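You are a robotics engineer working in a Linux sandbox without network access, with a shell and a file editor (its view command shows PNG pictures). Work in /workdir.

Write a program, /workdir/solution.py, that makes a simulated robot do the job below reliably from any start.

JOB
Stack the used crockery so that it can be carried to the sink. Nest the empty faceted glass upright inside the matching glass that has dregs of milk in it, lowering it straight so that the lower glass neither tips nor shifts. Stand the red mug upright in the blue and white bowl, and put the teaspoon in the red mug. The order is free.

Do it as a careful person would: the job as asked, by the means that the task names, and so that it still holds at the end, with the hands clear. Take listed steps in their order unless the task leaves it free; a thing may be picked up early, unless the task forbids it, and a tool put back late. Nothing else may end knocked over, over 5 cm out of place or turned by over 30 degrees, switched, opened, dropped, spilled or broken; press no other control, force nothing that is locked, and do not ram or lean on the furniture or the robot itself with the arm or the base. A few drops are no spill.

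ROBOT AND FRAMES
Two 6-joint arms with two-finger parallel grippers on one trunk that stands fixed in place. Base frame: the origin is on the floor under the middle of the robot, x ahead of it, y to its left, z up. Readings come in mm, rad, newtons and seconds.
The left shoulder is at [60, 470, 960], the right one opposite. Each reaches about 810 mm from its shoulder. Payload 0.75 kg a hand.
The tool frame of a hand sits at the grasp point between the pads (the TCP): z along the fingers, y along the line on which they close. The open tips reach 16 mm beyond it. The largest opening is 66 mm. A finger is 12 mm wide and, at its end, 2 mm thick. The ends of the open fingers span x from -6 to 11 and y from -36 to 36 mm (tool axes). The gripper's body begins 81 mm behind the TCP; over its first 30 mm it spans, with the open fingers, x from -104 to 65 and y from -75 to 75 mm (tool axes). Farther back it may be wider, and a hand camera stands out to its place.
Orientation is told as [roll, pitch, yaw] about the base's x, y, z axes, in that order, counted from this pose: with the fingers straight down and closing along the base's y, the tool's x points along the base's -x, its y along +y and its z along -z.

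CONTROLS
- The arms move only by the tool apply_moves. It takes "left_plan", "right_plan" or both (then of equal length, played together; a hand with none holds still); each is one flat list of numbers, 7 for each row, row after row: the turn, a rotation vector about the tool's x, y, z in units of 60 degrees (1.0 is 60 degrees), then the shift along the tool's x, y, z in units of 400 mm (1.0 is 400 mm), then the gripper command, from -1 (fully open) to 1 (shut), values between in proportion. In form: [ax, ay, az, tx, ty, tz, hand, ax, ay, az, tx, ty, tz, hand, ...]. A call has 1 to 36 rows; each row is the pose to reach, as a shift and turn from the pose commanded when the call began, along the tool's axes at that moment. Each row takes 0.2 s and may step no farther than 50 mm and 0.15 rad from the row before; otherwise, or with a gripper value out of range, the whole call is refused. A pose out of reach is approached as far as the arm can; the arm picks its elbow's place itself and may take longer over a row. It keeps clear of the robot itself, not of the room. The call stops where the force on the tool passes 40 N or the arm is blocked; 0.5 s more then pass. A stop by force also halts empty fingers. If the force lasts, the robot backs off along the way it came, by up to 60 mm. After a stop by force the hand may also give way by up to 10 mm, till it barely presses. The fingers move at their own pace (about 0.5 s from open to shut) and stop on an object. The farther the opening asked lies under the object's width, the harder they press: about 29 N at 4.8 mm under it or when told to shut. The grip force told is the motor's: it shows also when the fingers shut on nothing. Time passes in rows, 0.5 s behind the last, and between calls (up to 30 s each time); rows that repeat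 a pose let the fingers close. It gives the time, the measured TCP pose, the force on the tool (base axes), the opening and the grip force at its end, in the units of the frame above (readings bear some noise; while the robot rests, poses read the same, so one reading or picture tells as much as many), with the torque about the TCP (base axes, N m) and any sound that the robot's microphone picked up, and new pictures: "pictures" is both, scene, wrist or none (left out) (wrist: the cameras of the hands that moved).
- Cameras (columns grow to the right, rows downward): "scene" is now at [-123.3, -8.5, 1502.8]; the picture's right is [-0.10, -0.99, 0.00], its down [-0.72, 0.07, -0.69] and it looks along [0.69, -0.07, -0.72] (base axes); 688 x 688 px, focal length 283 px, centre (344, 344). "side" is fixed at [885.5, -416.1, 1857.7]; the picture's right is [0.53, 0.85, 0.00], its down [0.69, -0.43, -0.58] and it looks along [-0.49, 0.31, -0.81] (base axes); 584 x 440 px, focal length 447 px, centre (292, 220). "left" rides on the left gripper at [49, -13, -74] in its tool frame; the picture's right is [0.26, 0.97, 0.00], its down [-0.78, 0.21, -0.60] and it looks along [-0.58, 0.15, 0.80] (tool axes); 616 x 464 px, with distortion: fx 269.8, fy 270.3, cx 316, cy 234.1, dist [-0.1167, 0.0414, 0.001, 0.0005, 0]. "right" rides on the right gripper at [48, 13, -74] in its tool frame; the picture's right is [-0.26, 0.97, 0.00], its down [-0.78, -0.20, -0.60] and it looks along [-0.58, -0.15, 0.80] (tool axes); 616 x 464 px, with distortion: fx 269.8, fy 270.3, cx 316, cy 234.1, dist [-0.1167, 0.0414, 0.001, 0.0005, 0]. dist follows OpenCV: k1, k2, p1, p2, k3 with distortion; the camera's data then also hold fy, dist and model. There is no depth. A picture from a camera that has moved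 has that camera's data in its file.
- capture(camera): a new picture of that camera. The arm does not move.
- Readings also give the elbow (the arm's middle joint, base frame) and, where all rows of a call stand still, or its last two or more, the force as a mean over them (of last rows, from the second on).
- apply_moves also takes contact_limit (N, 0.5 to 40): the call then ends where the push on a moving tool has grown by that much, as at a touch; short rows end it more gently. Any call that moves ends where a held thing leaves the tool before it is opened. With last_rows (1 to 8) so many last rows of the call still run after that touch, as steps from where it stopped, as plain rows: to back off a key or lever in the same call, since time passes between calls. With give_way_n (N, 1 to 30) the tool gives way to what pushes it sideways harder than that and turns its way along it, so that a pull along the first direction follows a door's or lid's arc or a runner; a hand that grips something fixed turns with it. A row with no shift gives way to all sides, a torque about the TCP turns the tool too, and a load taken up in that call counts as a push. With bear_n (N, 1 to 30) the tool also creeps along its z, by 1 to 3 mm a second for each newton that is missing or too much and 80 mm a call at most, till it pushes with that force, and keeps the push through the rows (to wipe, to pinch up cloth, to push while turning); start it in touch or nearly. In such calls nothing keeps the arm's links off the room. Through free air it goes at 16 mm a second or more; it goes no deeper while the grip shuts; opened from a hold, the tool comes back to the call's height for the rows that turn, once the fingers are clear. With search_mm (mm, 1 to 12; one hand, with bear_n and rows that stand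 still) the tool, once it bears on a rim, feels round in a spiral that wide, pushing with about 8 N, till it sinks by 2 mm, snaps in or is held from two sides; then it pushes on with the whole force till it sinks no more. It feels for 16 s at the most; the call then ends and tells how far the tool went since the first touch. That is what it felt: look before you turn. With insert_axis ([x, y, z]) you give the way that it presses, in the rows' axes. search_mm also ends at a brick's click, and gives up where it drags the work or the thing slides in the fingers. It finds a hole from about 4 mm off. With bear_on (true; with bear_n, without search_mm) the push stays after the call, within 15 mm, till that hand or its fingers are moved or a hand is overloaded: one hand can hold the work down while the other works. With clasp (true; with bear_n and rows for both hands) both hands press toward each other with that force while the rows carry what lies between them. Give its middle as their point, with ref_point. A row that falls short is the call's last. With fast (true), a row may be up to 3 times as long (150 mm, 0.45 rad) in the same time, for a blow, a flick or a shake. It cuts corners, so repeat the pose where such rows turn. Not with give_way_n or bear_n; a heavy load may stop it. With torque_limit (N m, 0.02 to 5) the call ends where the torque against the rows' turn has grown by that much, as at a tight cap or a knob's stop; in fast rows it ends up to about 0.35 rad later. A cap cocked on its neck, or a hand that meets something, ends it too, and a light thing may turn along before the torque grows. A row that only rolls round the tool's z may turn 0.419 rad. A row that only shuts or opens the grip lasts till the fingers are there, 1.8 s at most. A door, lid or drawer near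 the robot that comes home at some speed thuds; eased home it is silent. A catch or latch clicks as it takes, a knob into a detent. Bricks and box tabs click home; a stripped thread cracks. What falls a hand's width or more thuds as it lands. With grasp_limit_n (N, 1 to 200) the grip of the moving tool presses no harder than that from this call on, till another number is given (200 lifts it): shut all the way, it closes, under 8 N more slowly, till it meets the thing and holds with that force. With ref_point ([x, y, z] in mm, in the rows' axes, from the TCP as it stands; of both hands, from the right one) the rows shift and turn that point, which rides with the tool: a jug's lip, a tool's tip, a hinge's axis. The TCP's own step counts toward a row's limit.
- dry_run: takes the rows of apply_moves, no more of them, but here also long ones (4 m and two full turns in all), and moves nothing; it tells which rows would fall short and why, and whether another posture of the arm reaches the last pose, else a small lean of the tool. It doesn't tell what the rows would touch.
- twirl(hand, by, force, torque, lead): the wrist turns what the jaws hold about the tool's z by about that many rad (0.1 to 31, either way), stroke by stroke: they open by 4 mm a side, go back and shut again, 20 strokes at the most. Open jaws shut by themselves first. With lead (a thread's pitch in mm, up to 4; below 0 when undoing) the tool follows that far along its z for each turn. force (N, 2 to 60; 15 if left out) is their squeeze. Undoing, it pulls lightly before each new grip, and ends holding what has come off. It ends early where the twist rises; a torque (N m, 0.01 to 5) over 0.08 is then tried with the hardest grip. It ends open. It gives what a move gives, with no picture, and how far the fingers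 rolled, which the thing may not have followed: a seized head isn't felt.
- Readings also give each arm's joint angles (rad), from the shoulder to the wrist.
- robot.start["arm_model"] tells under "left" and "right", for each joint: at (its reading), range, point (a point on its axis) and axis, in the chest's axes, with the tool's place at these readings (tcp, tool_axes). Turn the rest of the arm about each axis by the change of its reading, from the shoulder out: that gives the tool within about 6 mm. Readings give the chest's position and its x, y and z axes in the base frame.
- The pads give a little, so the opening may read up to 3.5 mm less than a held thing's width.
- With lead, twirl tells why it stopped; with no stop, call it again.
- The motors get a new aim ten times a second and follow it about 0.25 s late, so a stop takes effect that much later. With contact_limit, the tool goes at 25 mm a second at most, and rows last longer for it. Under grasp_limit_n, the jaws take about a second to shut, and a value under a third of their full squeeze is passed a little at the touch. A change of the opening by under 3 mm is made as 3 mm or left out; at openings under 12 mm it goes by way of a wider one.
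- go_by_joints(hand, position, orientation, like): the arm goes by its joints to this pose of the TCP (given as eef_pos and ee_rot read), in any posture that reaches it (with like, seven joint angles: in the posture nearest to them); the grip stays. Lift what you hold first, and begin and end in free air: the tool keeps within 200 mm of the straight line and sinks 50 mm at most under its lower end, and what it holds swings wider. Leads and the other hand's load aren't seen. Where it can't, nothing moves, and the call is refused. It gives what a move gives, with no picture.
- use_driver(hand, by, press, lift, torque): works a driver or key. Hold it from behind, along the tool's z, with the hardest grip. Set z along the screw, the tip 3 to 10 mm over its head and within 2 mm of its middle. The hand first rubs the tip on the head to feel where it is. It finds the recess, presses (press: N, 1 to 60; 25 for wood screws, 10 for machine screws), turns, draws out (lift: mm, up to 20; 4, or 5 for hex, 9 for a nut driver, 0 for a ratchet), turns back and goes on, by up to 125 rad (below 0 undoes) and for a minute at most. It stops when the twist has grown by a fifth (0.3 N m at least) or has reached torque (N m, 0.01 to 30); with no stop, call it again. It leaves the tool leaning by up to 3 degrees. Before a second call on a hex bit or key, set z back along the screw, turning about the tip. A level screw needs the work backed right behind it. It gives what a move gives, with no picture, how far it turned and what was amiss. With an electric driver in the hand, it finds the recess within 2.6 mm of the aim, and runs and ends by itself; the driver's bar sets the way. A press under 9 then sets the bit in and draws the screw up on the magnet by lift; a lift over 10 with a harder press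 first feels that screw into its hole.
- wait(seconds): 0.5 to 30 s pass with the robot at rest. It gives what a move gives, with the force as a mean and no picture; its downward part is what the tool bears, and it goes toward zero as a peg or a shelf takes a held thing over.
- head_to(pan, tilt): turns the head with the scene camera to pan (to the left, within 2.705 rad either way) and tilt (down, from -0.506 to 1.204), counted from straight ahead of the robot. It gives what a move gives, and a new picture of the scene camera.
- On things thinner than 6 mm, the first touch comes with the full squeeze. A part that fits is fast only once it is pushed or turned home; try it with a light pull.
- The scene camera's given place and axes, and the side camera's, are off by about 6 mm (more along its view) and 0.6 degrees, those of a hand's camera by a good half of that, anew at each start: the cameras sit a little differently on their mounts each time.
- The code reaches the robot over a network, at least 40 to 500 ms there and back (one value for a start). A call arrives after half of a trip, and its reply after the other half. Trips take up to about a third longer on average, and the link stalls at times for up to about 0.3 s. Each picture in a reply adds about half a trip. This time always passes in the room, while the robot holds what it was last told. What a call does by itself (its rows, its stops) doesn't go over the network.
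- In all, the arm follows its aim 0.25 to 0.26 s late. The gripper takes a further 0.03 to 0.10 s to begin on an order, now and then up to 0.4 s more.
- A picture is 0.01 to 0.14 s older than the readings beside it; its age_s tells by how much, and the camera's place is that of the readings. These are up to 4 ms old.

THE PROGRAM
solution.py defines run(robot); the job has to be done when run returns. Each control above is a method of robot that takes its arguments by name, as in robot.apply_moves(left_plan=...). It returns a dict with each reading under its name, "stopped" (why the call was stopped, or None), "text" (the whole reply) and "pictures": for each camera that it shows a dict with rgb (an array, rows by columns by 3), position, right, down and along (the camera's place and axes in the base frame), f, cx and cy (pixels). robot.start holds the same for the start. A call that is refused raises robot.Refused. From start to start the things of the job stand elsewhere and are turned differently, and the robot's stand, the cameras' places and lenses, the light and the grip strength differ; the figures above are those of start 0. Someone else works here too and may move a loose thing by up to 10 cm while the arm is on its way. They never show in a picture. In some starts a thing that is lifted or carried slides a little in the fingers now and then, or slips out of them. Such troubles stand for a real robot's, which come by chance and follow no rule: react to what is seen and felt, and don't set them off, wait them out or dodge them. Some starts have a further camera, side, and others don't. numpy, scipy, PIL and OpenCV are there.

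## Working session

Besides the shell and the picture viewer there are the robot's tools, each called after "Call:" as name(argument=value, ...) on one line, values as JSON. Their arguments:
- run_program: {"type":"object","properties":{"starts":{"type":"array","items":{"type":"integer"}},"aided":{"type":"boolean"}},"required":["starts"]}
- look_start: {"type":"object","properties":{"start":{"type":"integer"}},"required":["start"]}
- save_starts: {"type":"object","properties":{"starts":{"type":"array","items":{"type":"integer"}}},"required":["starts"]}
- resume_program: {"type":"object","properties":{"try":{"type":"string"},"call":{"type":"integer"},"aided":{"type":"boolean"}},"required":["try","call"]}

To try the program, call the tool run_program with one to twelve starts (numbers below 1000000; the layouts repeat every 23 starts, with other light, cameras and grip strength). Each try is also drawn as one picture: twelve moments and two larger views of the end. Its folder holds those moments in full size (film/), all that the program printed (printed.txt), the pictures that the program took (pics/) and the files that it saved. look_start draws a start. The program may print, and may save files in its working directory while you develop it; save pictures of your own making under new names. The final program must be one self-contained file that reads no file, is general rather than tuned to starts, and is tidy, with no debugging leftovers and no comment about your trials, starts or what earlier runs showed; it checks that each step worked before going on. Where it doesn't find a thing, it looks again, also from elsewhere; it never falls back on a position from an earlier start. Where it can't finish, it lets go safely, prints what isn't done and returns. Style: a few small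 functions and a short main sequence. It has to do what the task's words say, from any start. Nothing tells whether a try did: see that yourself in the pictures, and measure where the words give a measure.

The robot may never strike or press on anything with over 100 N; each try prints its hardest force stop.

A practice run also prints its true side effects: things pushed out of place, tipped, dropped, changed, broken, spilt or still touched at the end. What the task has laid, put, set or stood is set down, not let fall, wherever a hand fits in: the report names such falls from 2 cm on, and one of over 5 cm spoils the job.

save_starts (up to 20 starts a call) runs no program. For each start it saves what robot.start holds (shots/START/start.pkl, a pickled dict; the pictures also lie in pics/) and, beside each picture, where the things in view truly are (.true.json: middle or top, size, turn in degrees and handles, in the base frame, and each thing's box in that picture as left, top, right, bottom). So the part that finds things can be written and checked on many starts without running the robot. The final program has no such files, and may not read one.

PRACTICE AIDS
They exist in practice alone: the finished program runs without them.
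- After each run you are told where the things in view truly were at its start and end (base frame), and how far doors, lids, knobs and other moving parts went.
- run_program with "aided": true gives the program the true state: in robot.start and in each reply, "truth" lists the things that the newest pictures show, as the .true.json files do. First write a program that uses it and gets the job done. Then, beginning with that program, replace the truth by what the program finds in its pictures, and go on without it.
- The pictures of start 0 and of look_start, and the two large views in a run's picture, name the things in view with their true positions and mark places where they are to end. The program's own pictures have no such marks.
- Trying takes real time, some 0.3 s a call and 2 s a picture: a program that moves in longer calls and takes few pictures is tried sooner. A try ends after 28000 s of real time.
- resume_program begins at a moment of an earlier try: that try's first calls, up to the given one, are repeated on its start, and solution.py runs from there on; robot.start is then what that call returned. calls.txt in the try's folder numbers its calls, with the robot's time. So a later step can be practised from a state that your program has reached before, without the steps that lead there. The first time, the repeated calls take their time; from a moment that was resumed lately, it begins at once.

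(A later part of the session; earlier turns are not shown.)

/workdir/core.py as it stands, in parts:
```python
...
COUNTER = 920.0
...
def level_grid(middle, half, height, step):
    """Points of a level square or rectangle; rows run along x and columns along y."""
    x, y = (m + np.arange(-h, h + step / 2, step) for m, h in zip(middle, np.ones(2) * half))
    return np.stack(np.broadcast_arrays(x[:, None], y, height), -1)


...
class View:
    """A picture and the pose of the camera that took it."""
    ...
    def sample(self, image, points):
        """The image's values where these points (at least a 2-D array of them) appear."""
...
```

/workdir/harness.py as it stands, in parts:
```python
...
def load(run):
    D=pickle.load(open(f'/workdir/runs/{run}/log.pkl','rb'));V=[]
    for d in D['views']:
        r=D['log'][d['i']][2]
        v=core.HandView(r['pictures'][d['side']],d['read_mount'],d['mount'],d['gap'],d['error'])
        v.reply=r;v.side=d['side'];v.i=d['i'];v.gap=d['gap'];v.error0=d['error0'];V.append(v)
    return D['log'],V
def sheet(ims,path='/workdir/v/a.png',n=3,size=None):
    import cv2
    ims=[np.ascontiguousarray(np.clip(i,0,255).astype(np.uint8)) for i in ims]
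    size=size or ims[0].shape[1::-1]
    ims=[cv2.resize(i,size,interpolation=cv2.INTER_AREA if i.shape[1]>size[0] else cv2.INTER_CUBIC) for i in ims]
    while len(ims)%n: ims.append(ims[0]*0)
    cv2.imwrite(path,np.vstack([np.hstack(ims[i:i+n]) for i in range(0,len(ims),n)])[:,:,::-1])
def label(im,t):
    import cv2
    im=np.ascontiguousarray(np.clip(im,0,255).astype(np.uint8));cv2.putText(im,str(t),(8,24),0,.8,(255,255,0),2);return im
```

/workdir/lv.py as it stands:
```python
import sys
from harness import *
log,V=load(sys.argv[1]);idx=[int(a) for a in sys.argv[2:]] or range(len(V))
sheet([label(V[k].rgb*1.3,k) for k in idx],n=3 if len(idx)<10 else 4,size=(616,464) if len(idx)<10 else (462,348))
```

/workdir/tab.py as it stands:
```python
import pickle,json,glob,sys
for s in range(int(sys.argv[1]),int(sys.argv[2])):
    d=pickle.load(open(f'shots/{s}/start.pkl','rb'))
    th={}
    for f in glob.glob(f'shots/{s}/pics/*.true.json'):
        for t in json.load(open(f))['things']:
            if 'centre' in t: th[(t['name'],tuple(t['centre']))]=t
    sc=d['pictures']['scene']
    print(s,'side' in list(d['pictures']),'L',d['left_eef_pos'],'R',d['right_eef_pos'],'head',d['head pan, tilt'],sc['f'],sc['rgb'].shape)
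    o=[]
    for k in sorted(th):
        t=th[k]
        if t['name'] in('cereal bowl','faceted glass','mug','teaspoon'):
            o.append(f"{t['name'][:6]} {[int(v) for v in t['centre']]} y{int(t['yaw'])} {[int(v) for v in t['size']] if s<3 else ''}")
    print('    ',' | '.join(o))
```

```bash
cd /workdir && python tab.py 0 23; ls runs/008_start2 runs/008_start2/film; cat runs/008_start2/printed.txt | cut -c1-260
```

```text
0 True L [300.5, 469.8, 1157.8] R [256.4, -136.6, 1202.1] head [-0.101, 0.812] 283.0 (688, 688, 3)
     cereal [455, 228, 954] y135 [150, 148, 68] | facete [527, -132, 965] y124 [84, 82, 90] | facete [541, -402, 965] y-56 [84, 82, 90] | mug [542, 7, 967] y81 [116, 78, 95] | teaspo [418, 30, 927] y98 [140, 29, 14]
1 True L [264.0, 236.1, 1202.9] R [300.5, -470.3, 1158.8] head [0.155, 0.96] 260.8 (688, 688, 3)
     cereal [304, 398, 954] y148 [150, 148, 68] | facete [385, -42, 965] y0 [84, 82, 90] | facete [464, -300, 965] y-175 [84, 82, 90] | mug [415, 207, 967] y-90 [116, 78, 95] | teaspo [267, 196, 927] y-129 [140, 29, 14]
2 True L [300.1, 470.5, 1158.2] R [300.9, -469.9, 1158.2] head [-0.003, 0.881] 330.6 (688, 688, 3)
     cereal [436, 358, 954] y-169 [150, 148, 68] | facete [435, -442, 965] y76 [84, 82, 90] | facete [485, -198, 965] y-20 [84, 82, 90] | mug [422, 134, 967] y160 [116, 78, 95] | teaspo [409, -57, 927] y-55 [140, 29, 14]
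3 True L [280.1, 217.8, 1202.1] R [300.5, -470.3, 1158.7] head [0.124, 0.63] 291.6 (688, 688, 3)
     cereal [440, 404, 954] y142  | facete [425, -44, 965] y-174  | facete [463, -277, 965] y10  | mug [488, 83, 967] y-18  | teaspo [371, 220, 927] y178 
4 True L [300.5, 470.3, 1158.0] R [300.5, -470.2, 1158.3] head [0.03, 0.894] 324.6 (688, 688, 3)
     cereal [403, 349, 954] y119  | facete [348, -135, 965] y-56  | facete [443, -378, 965] y24  | mug [399, 5, 967] y-72  | teaspo [298, 128, 927] y-99 
5 True L [300.3, 469.9, 1158.4] R [300.1, -470.3, 1158.2] head [0.052, 0.689] 309.5 (688, 688, 3)
     cereal [467, 345, 954] y121  | facete [446, -304, 965] y71  | facete [475, -188, 965] y166  | mug [538, 89, 967] y-84  | teaspo [409, 88, 927] y-105 
6 True L [300.3, 469.8, 1157.8] R [300.5, -470.1, 1158.5] head [-0.073, 0.918] 330.5 (688, 688, 3)
     cereal [412, 274, 954] y-21  | facete [423, -198, 965] y-37  | facete [426, -442, 965] y-19  | mug [470, 80, 967] y-60  | teaspo [380, 80, 927] y-90 
7 True L [300.5, 469.5, 1158.0] R [291.1, -202.6, 1202.0] head [-0.061, 0.688] 295.3 (688, 688, 3)
     cereal [475, 251, 954] y-109  | facete [448, -396, 965] y-158  | facete [548, -246, 965] y-18  | mug [567, 11, 967] y72  | teaspo [440, -92, 927] y-110 
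8 True L [300.9, 469.7, 1157.4] R [285.3, -210.5, 1202.3] head [-0.075, 0.7] 303.7 (688, 688, 3)
     cereal [406, 284, 954] y156  | facete [453, -233, 965] y-76  | facete [468, -487, 965] y-104  | mug [410, -49, 967] y-92  | teaspo [290, 63, 927] y-82 
9 True L [300.1, 470.0, 1158.3] R [300.6, -470.6, 1158.3] head [0.054, 0.833] 347.3 (688, 688, 3)
     cereal [398, 284, 954] y83  | facete [372, -105, 965] y6  | facete [521, -297, 965] y-107  | mug [490, 38, 967] y33  | teaspo [368, 77, 927] y-91 
10 True L [300.2, 470.4, 1158.1] R [300.6, -469.5, 1158.0] head [0.026, 0.641] 274.1 (688, 688, 3)
     cereal [353, 344, 954] y173  | facete [426, -353, 965] y7  | facete [432, -76, 965] y92  | mug [443, 41, 967] y176  | teaspo [310, 108, 927] y74 
11 True L [300.1, 470.3, 1158.2] R [300.6, -469.9, 1157.9] head [-0.005, 0.674] 340.1 (688, 688, 3)
     cereal [409, 363, 954] y-127  | facete [357, -87, 965] y14  | facete [403, -429, 965] y76  | mug [483, 105, 967] y-2  | teaspo [375, 5, 927] y4 
12 True L [255.3, 138.5, 1201.4] R [300.8, -470.2, 1158.4] head [0.129, 0.864] 297.8 (688, 688, 3)
     cereal [443, 338, 954] y159  | facete [362, -86, 965] y-98  | facete [560, -287, 965] y111  | mug [519, 68, 967] y-87  | teaspo [375, 121, 927] y-87 
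13 True L [300.5, 470.5, 1157.7] R [300.6, -470.2, 1158.1] head [0.016, 0.609] 315.6 (688, 688, 3)
     cereal [466, 351, 954] y-45  | facete [465, -242, 965] y117  | facete [507, -401, 965] y5  | mug [515, 120, 967] y-90  | teaspo [370, 76, 927] y105 
14 True L [301.6, 187.2, 1202.4] R [300.6, -470.5, 1158.7] head [0.017, 0.852] 286.7 (688, 688, 3)
     cereal [457, 322, 954] y4  | facete [381, -24, 965] y-173  | facete [500, -267, 965] y-77  | mug [476, 131, 967] y76  | teaspo [353, 130, 927] y110 
15 True L [300.4, 470.0, 1158.1] R [256.5, -135.3, 1202.3] head [-0.051, 0.785] 270.3 (688, 688, 3)
     cereal [455, 296, 954] y-22  | facete [516, -256, 965] y123  | facete [606, -401, 965] y119  | mug [556, 6, 967] y103  | teaspo [438, 85, 927] y98 
16 True L [300.5, 469.6, 1158.1] R [300.4, -469.8, 1158.0] head [0.049, 0.635] 307.6 (688, 688, 3)
     cereal [455, 281, 954] y-153  | facete [480, -164, 965] y57  | facete [588, -373, 965] y-5  | mug [488, 113, 967] y4  | teaspo [359, 71, 927] y121 
17 True L [300.0, 470.5, 1158.2] R [300.7, -470.3, 1158.5] head [-0.009, 0.785] 263.0 (688, 688, 3)
     cereal [383, 267, 954] y-5  | facete [469, -352, 965] y140  | facete [514, -73, 965] y-98  | mug [518, 73, 967] y-75  | teaspo [364, -17, 927] y129 
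18 True L [300.4, 470.4, 1158.1] R [300.6, -469.8, 1158.6] head [0.133, 0.841] 303.0 (688, 688, 3)
     cereal [379, 368, 954] y-52  | facete [428, -293, 965] y76  | facete [448, -80, 965] y31  | mug [450, 84, 967] y-108  | teaspo [310, 110, 927] y-73 
19 True L [300.5, 470.0, 1157.8] R [300.5, -470.1, 1157.8] head [0.105, 0.616] 312.6 (688, 688, 3)
     cereal [503, 323, 954] y-169  | facete [481, -97, 965] y87  | facete [542, -288, 965] y174  | mug [540, 36, 967] y36  | teaspo [436, 160, 927] y173 
20 True L [300.4, 469.7, 1158.5] R [250.1, -147.8, 1202.3] head [-0.035, 0.82] 292.6 (688, 688, 3)
     cereal [392, 280, 954] y170  | facete [351, -197, 965] y-139  | facete [471, -397, 965] y24  | mug [441, 113, 967] y89  | teaspo [344, 8, 927] y107 
21 True L [251.9, 144.9, 1202.9] R [300.7, -470.0, 1158.7] head [-0.009, 0.745] 328.1 (688, 688, 3)
     cereal [477, 338, 954] y9  | facete [417, -47, 965] y74  | facete [483, -412, 965] y68  | mug [510, 131, 967] y-84  | teaspo [402, 157, 927] y81 
22 True L [300.7, 470.1, 1158.7] R [289.0, -302.2, 1203.2] head [-0.133, 0.761] 286.8 (688, 688, 3)
     cereal [399, 123, 954] y-53  | facete [382, -254, 965] y-117  | facete [408, -407, 965] y86  | mug [461, -100, 967] y97  | teaspo [328, -109, 927] y101 
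runs/008_start2:
calls.txt
film
film.png
log.pkl
pics
printed.txt
solution.py

runs/008_start2/film:
00_0s.png
01_13s.png
02_33s.png
03_46s.png
04_65s.png
05_77s.png
06_96s.png
07_110s.png
08_137s.png
09_153s.png
10_181s.png
11_183s.png
lift view 2 [([486.0, -204.0, 1002.0], -28.0, 1), ([435.0, -442.0, 965.0], 76.0, 0)] tcp [ 452.1 -224.4 1043.2] gap 3.1 F [-16.6, -10.3, -11.4]
105 view 6 [([435.0, -442.0, 965.0], 76.0, 0), ([435.0, -444.0, 1073.0], -56.0, 1)] tcp [ 395.7 -450.8 1121.1] gap 3.1 F [8.0, 0.1, -2.0]
100 view 7 [([435.0, -440.0, 1060.0], -57.0, 3), ([435.0, -442.0, 965.0], 76.0, 0)] tcp [ 395.9 -447.2 1108.4] gap 3.1 F [14.9, 0.9, 7.0]
70 view 8 [([434.0, -442.0, 1029.0], -57.0, 3), ([435.0, -442.0, 965.0], 76.0, 0)] tcp [ 395.  -449.3 1080.9] gap 3.1 F [13.9, -0.3, 3.8]
50 view 9 [([435.0, -442.0, 965.0], 76.0, 0), ([436.0, -443.0, 1007.0], -58.0, 4)] tcp [ 395.5 -451.3 1070.1] gap 3.1 F [15.1, -0.2, 3.6]
40 view 10 [([435.0, -442.0, 996.0], -58.0, 2), ([435.0, -442.0, 965.0], 75.0, 1)] tcp [ 395.2 -449.6 1062. ] gap 3.4 F [3.5, -1.4, 23.6]
34 view 11 [([434.0, -442.0, 997.0], -59.0, 2), ([435.0, -442.0, 966.0], 74.0, 1)] tcp [ 395.4 -449.4 1058.7] gap 3.4 F [0.4, -2.8, 33.3]
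STOP stopped in row 7 (right hand): the force on the tool passed its limit at 44 N (the readings are from after the stop); the commanded pose is now the measured one time: 49.3
left_eef_pos: [299.8, 470.8, 1158.0]
left_ee_rot: [0.0, 0.01, -0.002]
left_contact_force: [-0.1, -0.3, 0.4]
left_torque: [-0.03, 0.0, -0.01]
left_finger_gap: 66.1
left_gripper_force: 0.0
left_joint angles: [-0.002, -0.335, 0.0, 1.585, 0.0, 1.902, -0.005]
left_elbow: [17.0, 470.1, 1263.1]
right_eef_pos: [393.2, -444.6, 1033.8]
right_ee_rot: [0.122, 0.038, -1.571]
right_contact_force: [-2
28 view 12 [([434.0, -442.0, 996.0], -59.0, 2), ([435.0, -442.0, 966.0], 74.0, 1)] tcp [ 395.3 -449.4 1057.3] gap 3.4 F [-2.3, -0.3, 2.0]
22 view 13 [([436.0, -443.0, 1003.0], -59.0, 5), ([436.0, -443.0, 965.0], 74.0, 0)] tcp [ 396.4 -450.  1062.8] gap 3.1 F [3.5, -1.3, 22.5]
open view 14 [([436.0, -442.0, 992.0], -55.0, 0), ([436.0, -442.0, 965.0], 73.0, 0)] tcp [ 395.9 -450.2 1056. ] gap 24.1 F [0.4, 0.0, 5.7]
up view 15 [([436.0, -442.0, 992.0], -55.0, 0), ([436.0, -442.0, 965.0], 73.0, 0)] tcp [ 396.8 -450.9 1136.7] gap 66.1 F [-10.0, -1.5, -9.3]
lift view 20 [([419.0, 133.0, 1000.0], 162.0, 4)] tcp [ 404.5  116.5 1046.2] gap 5.6 F [1.2, -1.1, -11.5]
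85 view 24 [([417.0, 353.0, 1054.0], -174.0, 4)] tcp [ 407.4  332.  1095. ] gap 5.6 F [-11.6, 5.0, -11.5]
80 view 25 [([419.0, 352.0, 1050.0], -174.0, 4)] tcp [ 409.7  331.5 1092.2] gap 5.6 F [-0.3, 0.6, 3.7]
40 view 26 [([419.0, 353.0, 1007.0], -173.0, 3)] tcp [ 410.1  331.7 1049.6] gap 5.6 F [0.3, 0.8, 4.0]
20 view 27 [([419.0, 355.0, 988.0], -174.0, 4)] tcp [ 410.1  332.6 1030.7] gap 5.6 F [0.8, 0.2, 5.2]
14 view 28 [([419.0, 353.0, 983.0], -174.0, 3)] tcp [ 409.7  330.7 1025.5] gap 5.6 F [2.3, 0.6, 4.9]
10 view 29 [([420.0, 353.0, 982.0], -174.0, 3)] tcp [ 411.1  330.7 1024.2] gap 5.6 F [4.5, -2.4, 14.4]
6 view 30 [([420.0, 353.0, 982.0], -174.0, 3)] tcp [ 411.4  330.1 1023.4] gap 5.6 F [5.5, -2.0, 19.8]
open view 31 [([423.0, 355.0, 981.0], -172.0, 5)] tcp [ 410.6  331.4 1018.2] gap 23.8 F [1.4, -0.8, 6.6]
up view 32 [([423.0, 355.0, 981.0], -172.0, 5)] tcp [ 408.3  331.8 1073.7] gap 65.5 F [3.7, -2.5, -4.7]
[-0.5  0.7 -0.6] [ 0.3 -0.5 -0.8] [-1.   0.4  1.5  0.   0.6 -0.1] 0.6414367184726162
shut view 37 [([406.0, -59.0, 928.0], -54.0, 1)] tcp [370.7 -17.1 939.2] gap 8.1 F [-4.1, 0.4, 8.4]
lift view 38 [([412.0, -55.0, 964.0], -54.0, 2)] tcp [377.  -12.9 976.1] gap 8.1 F [-0.4, -1.0, -9.0]
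[ 0.5 -0.8  0.3] [ 0.2 -0.3 -0.9] [-1.   0.6  1.2  0.   1.   3.1] -0.15795040815928063
[-0.3  1.3  0.2 -3.1  2.9  0. ] [-0.3  1.1  0.2 -3.1  2.8  0. ]
over view 40 [([414.0, -54.0, 927.0], -53.0, 0)] tcp [ 315.2   94.8 1177.6] gap 66.1 F [8.3, -7.2, 4.2]
Traceback (most recent call last):
  File "/workdir/harness.py", line 22, in run
    try: fn(w)
         ~~^^^
  File "solution.py", line 54, in run
    L.swing(raised(G,150));L.slide(raised(G,2),10);L.grip(30);L.slide(raised(G,100));L.grip(66)
    ~~~~~~~^^^^^^^^^^^^^^^
  File "/workdir/core.py", line 373, in swing
    self.follow(np.linspace(start, end, count + 1)[1:])
    ~~~~~~~~~~~^^^^^^^^^^^^^^^^^^^^^^^^^^^^^^^^^^^^^^^^
  File "/workdir/core.py", line 364, in follow
    self.send(aims + aims[-1:], **options)
    ~~~~~~~~~^^^^^^^^^^^^^^^^^^^^^^^^^^^^^
  File "/workdir/core.py", line 347, in send
    self.reply = self.robot.apply_moves(
                 ~~~~~~~~~~~~~~~~~~~~~~^
  File "/workdir/harness.py", line 10, in g
    r=f(**k);s.log.append((n,{a:b for a,b in k.items() if 'plan' not in a},r));s.last=r;return r
Refused: row 1 steps farther than a row can; nothing moved
```

View /workdir/start0/pics/000_scene.png

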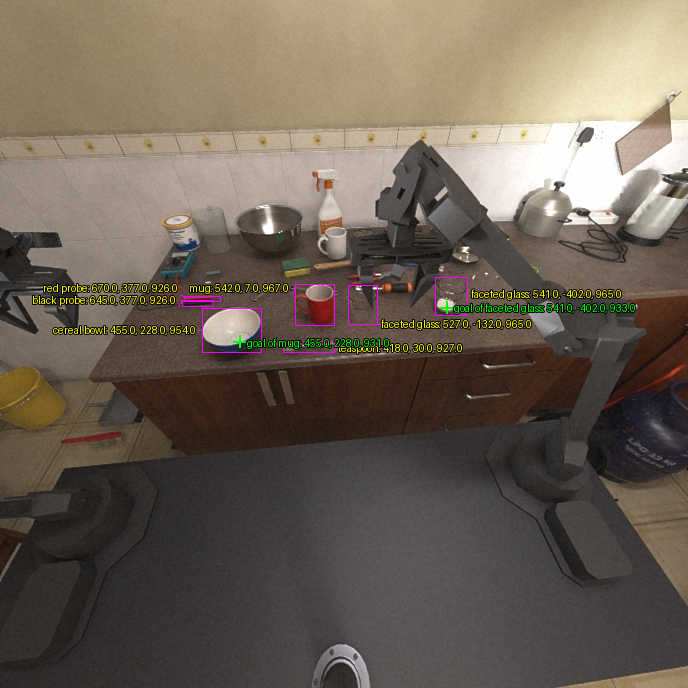

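```bash
cd /workdir && python lv.py 008_start2 0 1 2 3 4 5 6 8 11
```

```text
(no output)
```

View /workdir/v/a.png

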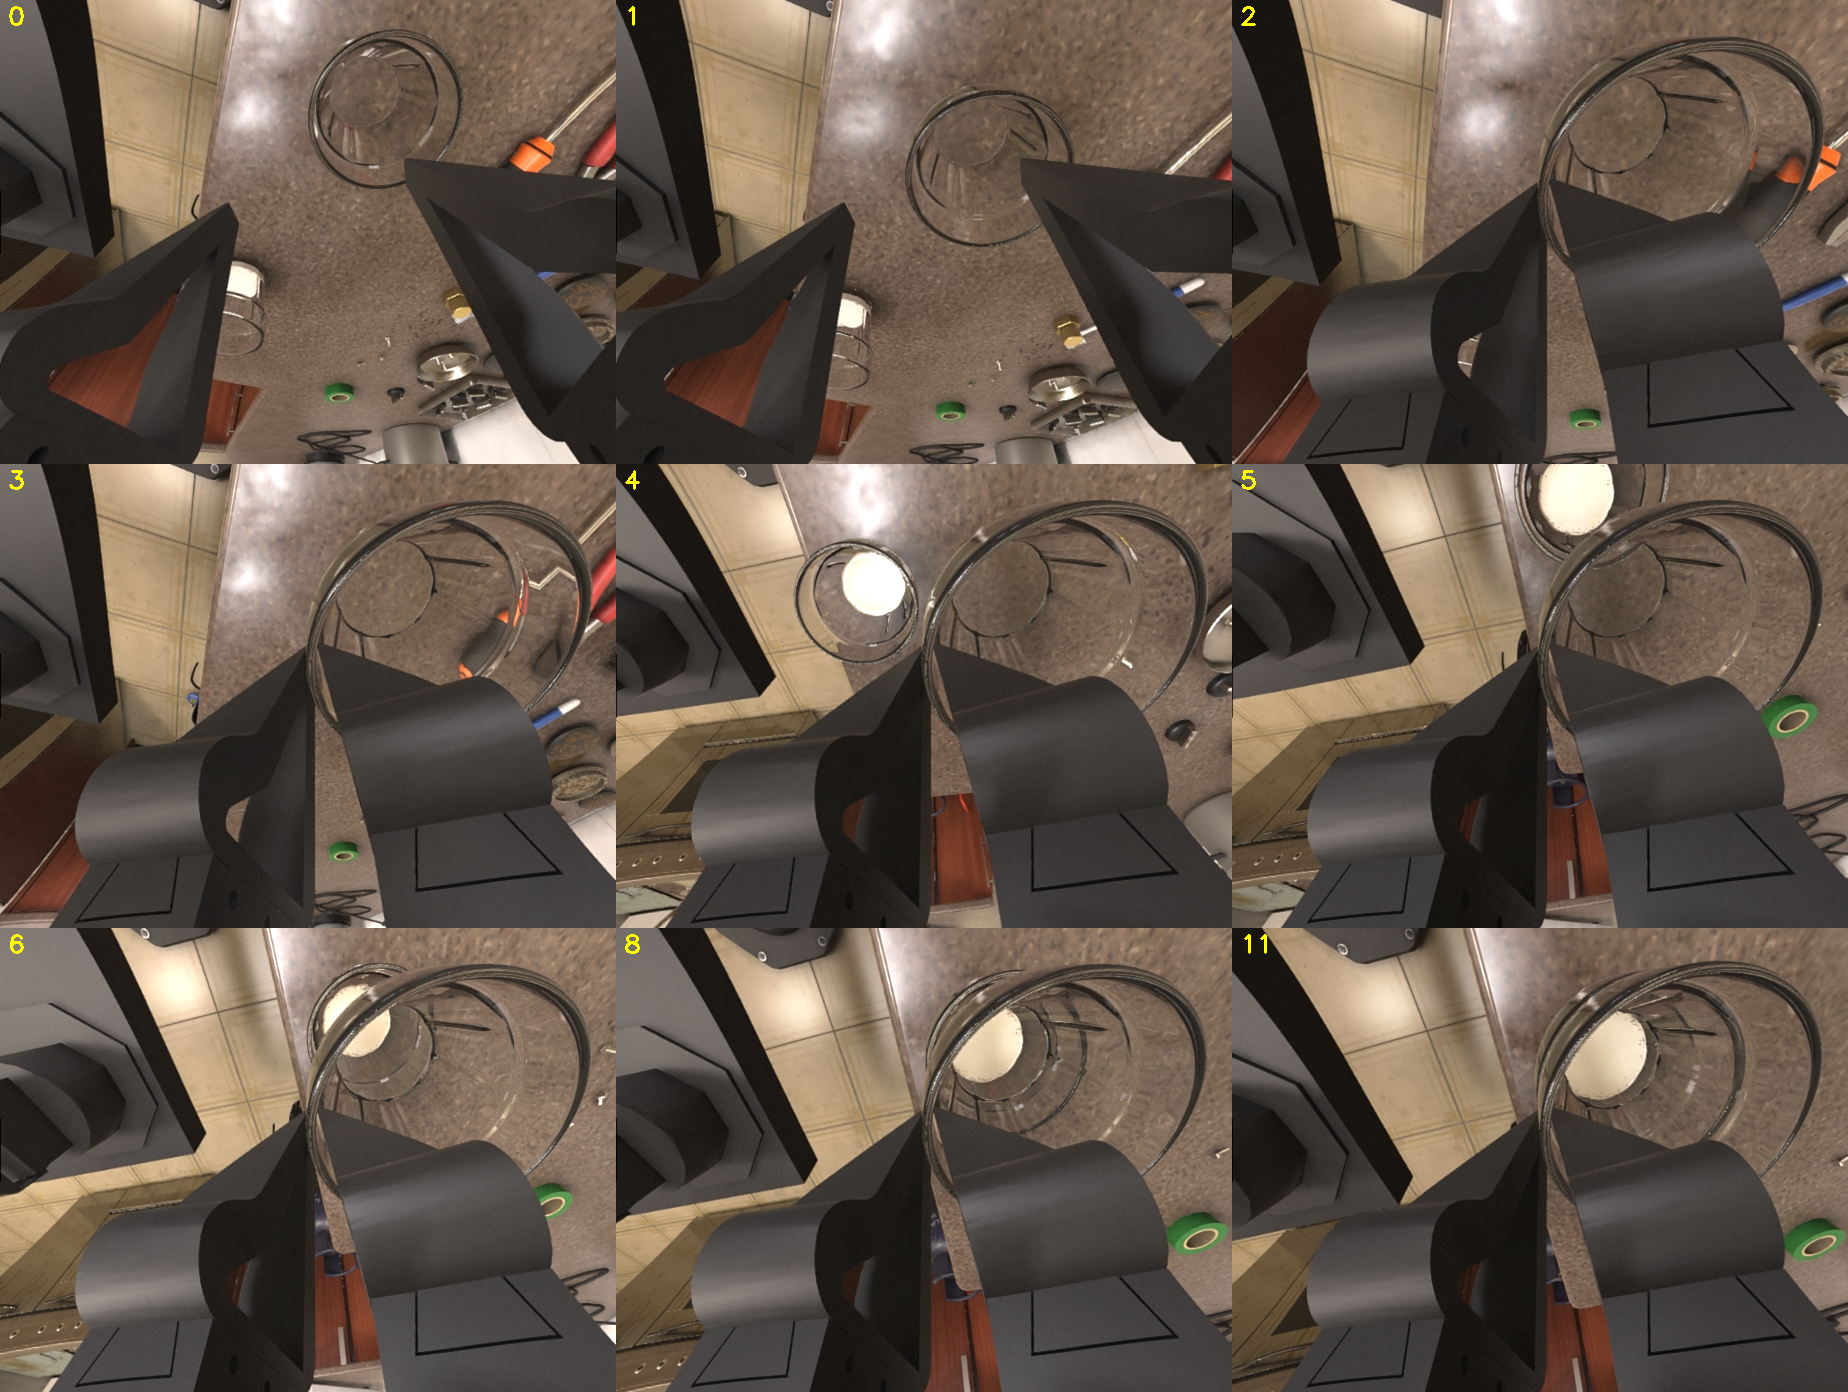

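```bash
cd /workdir && cat > t8.py <<'E'
from harness import *
from core import *
import json,glob
ims=[]
for s in range(0,24):
    d=pickle.load(open(f'shots/{s}/start.pkl','rb'));v=View(d['pictures']['scene'])
    P=level_grid((420,0),(260,560),COUNTER,3)
    o=v.sample(v.rgb,P)
    prof=np.median(v.sample(v.tone,P)[:,60:-60],axis=1)
    rise=(prof[2:]-prof[:-2])[:,1:].mean(1)
    k=rise.argmax()+1
    o=o*1.4;o[k,::8]=(0,255,0)
    print(s,P[k,0,0],np.sort(rise)[::-1][:8].round(2).tolist())
    ims.append(label(o[::-1,::-1],s))
sheet(ims,n=4,size=(467,218))
E
python t8.py
```

```text
0 355.0 [0.46000000834465027, 0.33000001311302185, 0.2800000011920929, 0.27000001072883606, 0.2199999988079071, 0.20999999344348907, 0.10000000149011612, 0.05000000074505806]
1 211.0 [0.36000001430511475, 0.3499999940395355, 0.17000000178813934, 0.14000000059604645, 0.10000000149011612, 0.07999999821186066, 0.07999999821186066, 0.07000000029802322]
2 346.0 [0.5, 0.3700000047683716, 0.3400000035762787, 0.33000001311302185, 0.23000000417232513, 0.10999999940395355, 0.10999999940395355, 0.05000000074505806]
3 295.0 [0.5299999713897705, 0.4000000059604645, 0.3400000035762787, 0.18000000715255737, 0.14000000059604645, 0.05999999865889549, 0.05999999865889549, 0.05999999865889549]
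4 256.0 [0.5400000214576721, 0.33000001311302185, 0.30000001192092896, 0.27000001072883606, 0.15000000596046448, 0.14000000059604645, 0.07000000029802322, 0.05999999865889549]
5 358.0 [0.5099999904632568, 0.4000000059604645, 0.36000001430511475, 0.30000001192092896, 0.27000001072883606, 0.1599999964237213, 0.10999999940395355, 0.05000000074505806]
6 295.0 [0.5600000023841858, 0.4699999988079071, 0.3400000035762787, 0.28999999165534973, 0.2800000011920929, 0.05999999865889549, 0.05999999865889549, 0.03999999910593033]
7 358.0 [0.5299999713897705, 0.4699999988079071, 0.36000001430511475, 0.23999999463558197, 0.20999999344348907, 0.05999999865889549, 0.05000000074505806, 0.03999999910593033]
8 262.0 [0.38999998569488525, 0.38999998569488525, 0.28999999165534973, 0.23000000417232513, 0.2199999988079071, 0.05000000074505806, 0.03999999910593033, 0.03999999910593033]
9 298.0 [0.550000011920929, 0.4000000059604645, 0.30000001192092896, 0.25999999046325684, 0.2199999988079071, 0.15000000596046448, 0.07000000029802322, 0.05000000074505806]
10 256.0 [0.4699999988079071, 0.36000001430511475, 0.28999999165534973, 0.1899999976158142, 0.14000000059604645, 0.14000000059604645, 0.03999999910593033, 0.03999999910593033]
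11 307.0 [0.5400000214576721, 0.4300000071525574, 0.3400000035762787, 0.3100000023841858, 0.1599999964237213, 0.15000000596046448, 0.07000000029802322, 0.05000000074505806]
12 298.0 [0.4300000071525574, 0.3700000047683716, 0.20999999344348907, 0.20000000298023224, 0.11999999731779099, 0.10999999940395355, 0.10000000149011612, 0.07999999821186066]
13 304.0 [0.41999998688697815, 0.4099999964237213, 0.25999999046325684, 0.17000000178813934, 0.1599999964237213, 0.07000000029802322, 0.05999999865889549, 0.05000000074505806]
14 301.0 [0.6200000047683716, 0.33000001311302185, 0.3100000023841858, 0.20000000298023224, 0.1899999976158142, 0.1599999964237213, 0.09000000357627869, 0.05000000074505806]
15 355.0 [0.38999998569488525, 0.30000001192092896, 0.2800000011920929, 0.25, 0.25, 0.2199999988079071, 0.12999999523162842, 0.10000000149011612]
16 310.0 [0.4300000071525574, 0.25999999046325684, 0.23999999463558197, 0.2199999988079071, 0.20999999344348907, 0.10999999940395355, 0.05999999865889549, 0.05999999865889549]
17 301.0 [0.4399999976158142, 0.4099999964237213, 0.3100000023841858, 0.23999999463558197, 0.11999999731779099, 0.07999999821186066, 0.07000000029802322, 0.03999999910593033]
18 247.0 [0.3700000047683716, 0.3400000035762787, 0.27000001072883606, 0.18000000715255737, 0.14000000059604645, 0.07999999821186066, 0.07000000029802322, 0.03999999910593033]
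19 358.0 [0.41999998688697815, 0.28999999165534973, 0.25, 0.2199999988079071, 0.20999999344348907, 0.15000000596046448, 0.11999999731779099, 0.05000000074505806]
20 253.0 [0.4399999976158142, 0.36000001430511475, 0.33000001311302185, 0.27000001072883606, 0.1599999964237213, 0.10000000149011612, 0.05000000074505806, 0.03999999910593033]
21 349.0 [0.5400000214576721, 0.3700000047683716, 0.2800000011920929, 0.23999999463558197, 0.20999999344348907, 0.18000000715255737, 0.12999999523162842, 0.07000000029802322]
22 241.0 [0.5400000214576721, 0.3700000047683716, 0.3499999940395355, 0.3499999940395355, 0.23000000417232513, 0.14000000059604645, 0.11999999731779099, 0.03999999910593033]
23 352.0 [0.5799999833106995, 0.4699999988079071, 0.4399999976158142, 0.3700000047683716, 0.20999999344348907, 0.14000000059604645, 0.05999999865889549, 0.05999999865889549]
```

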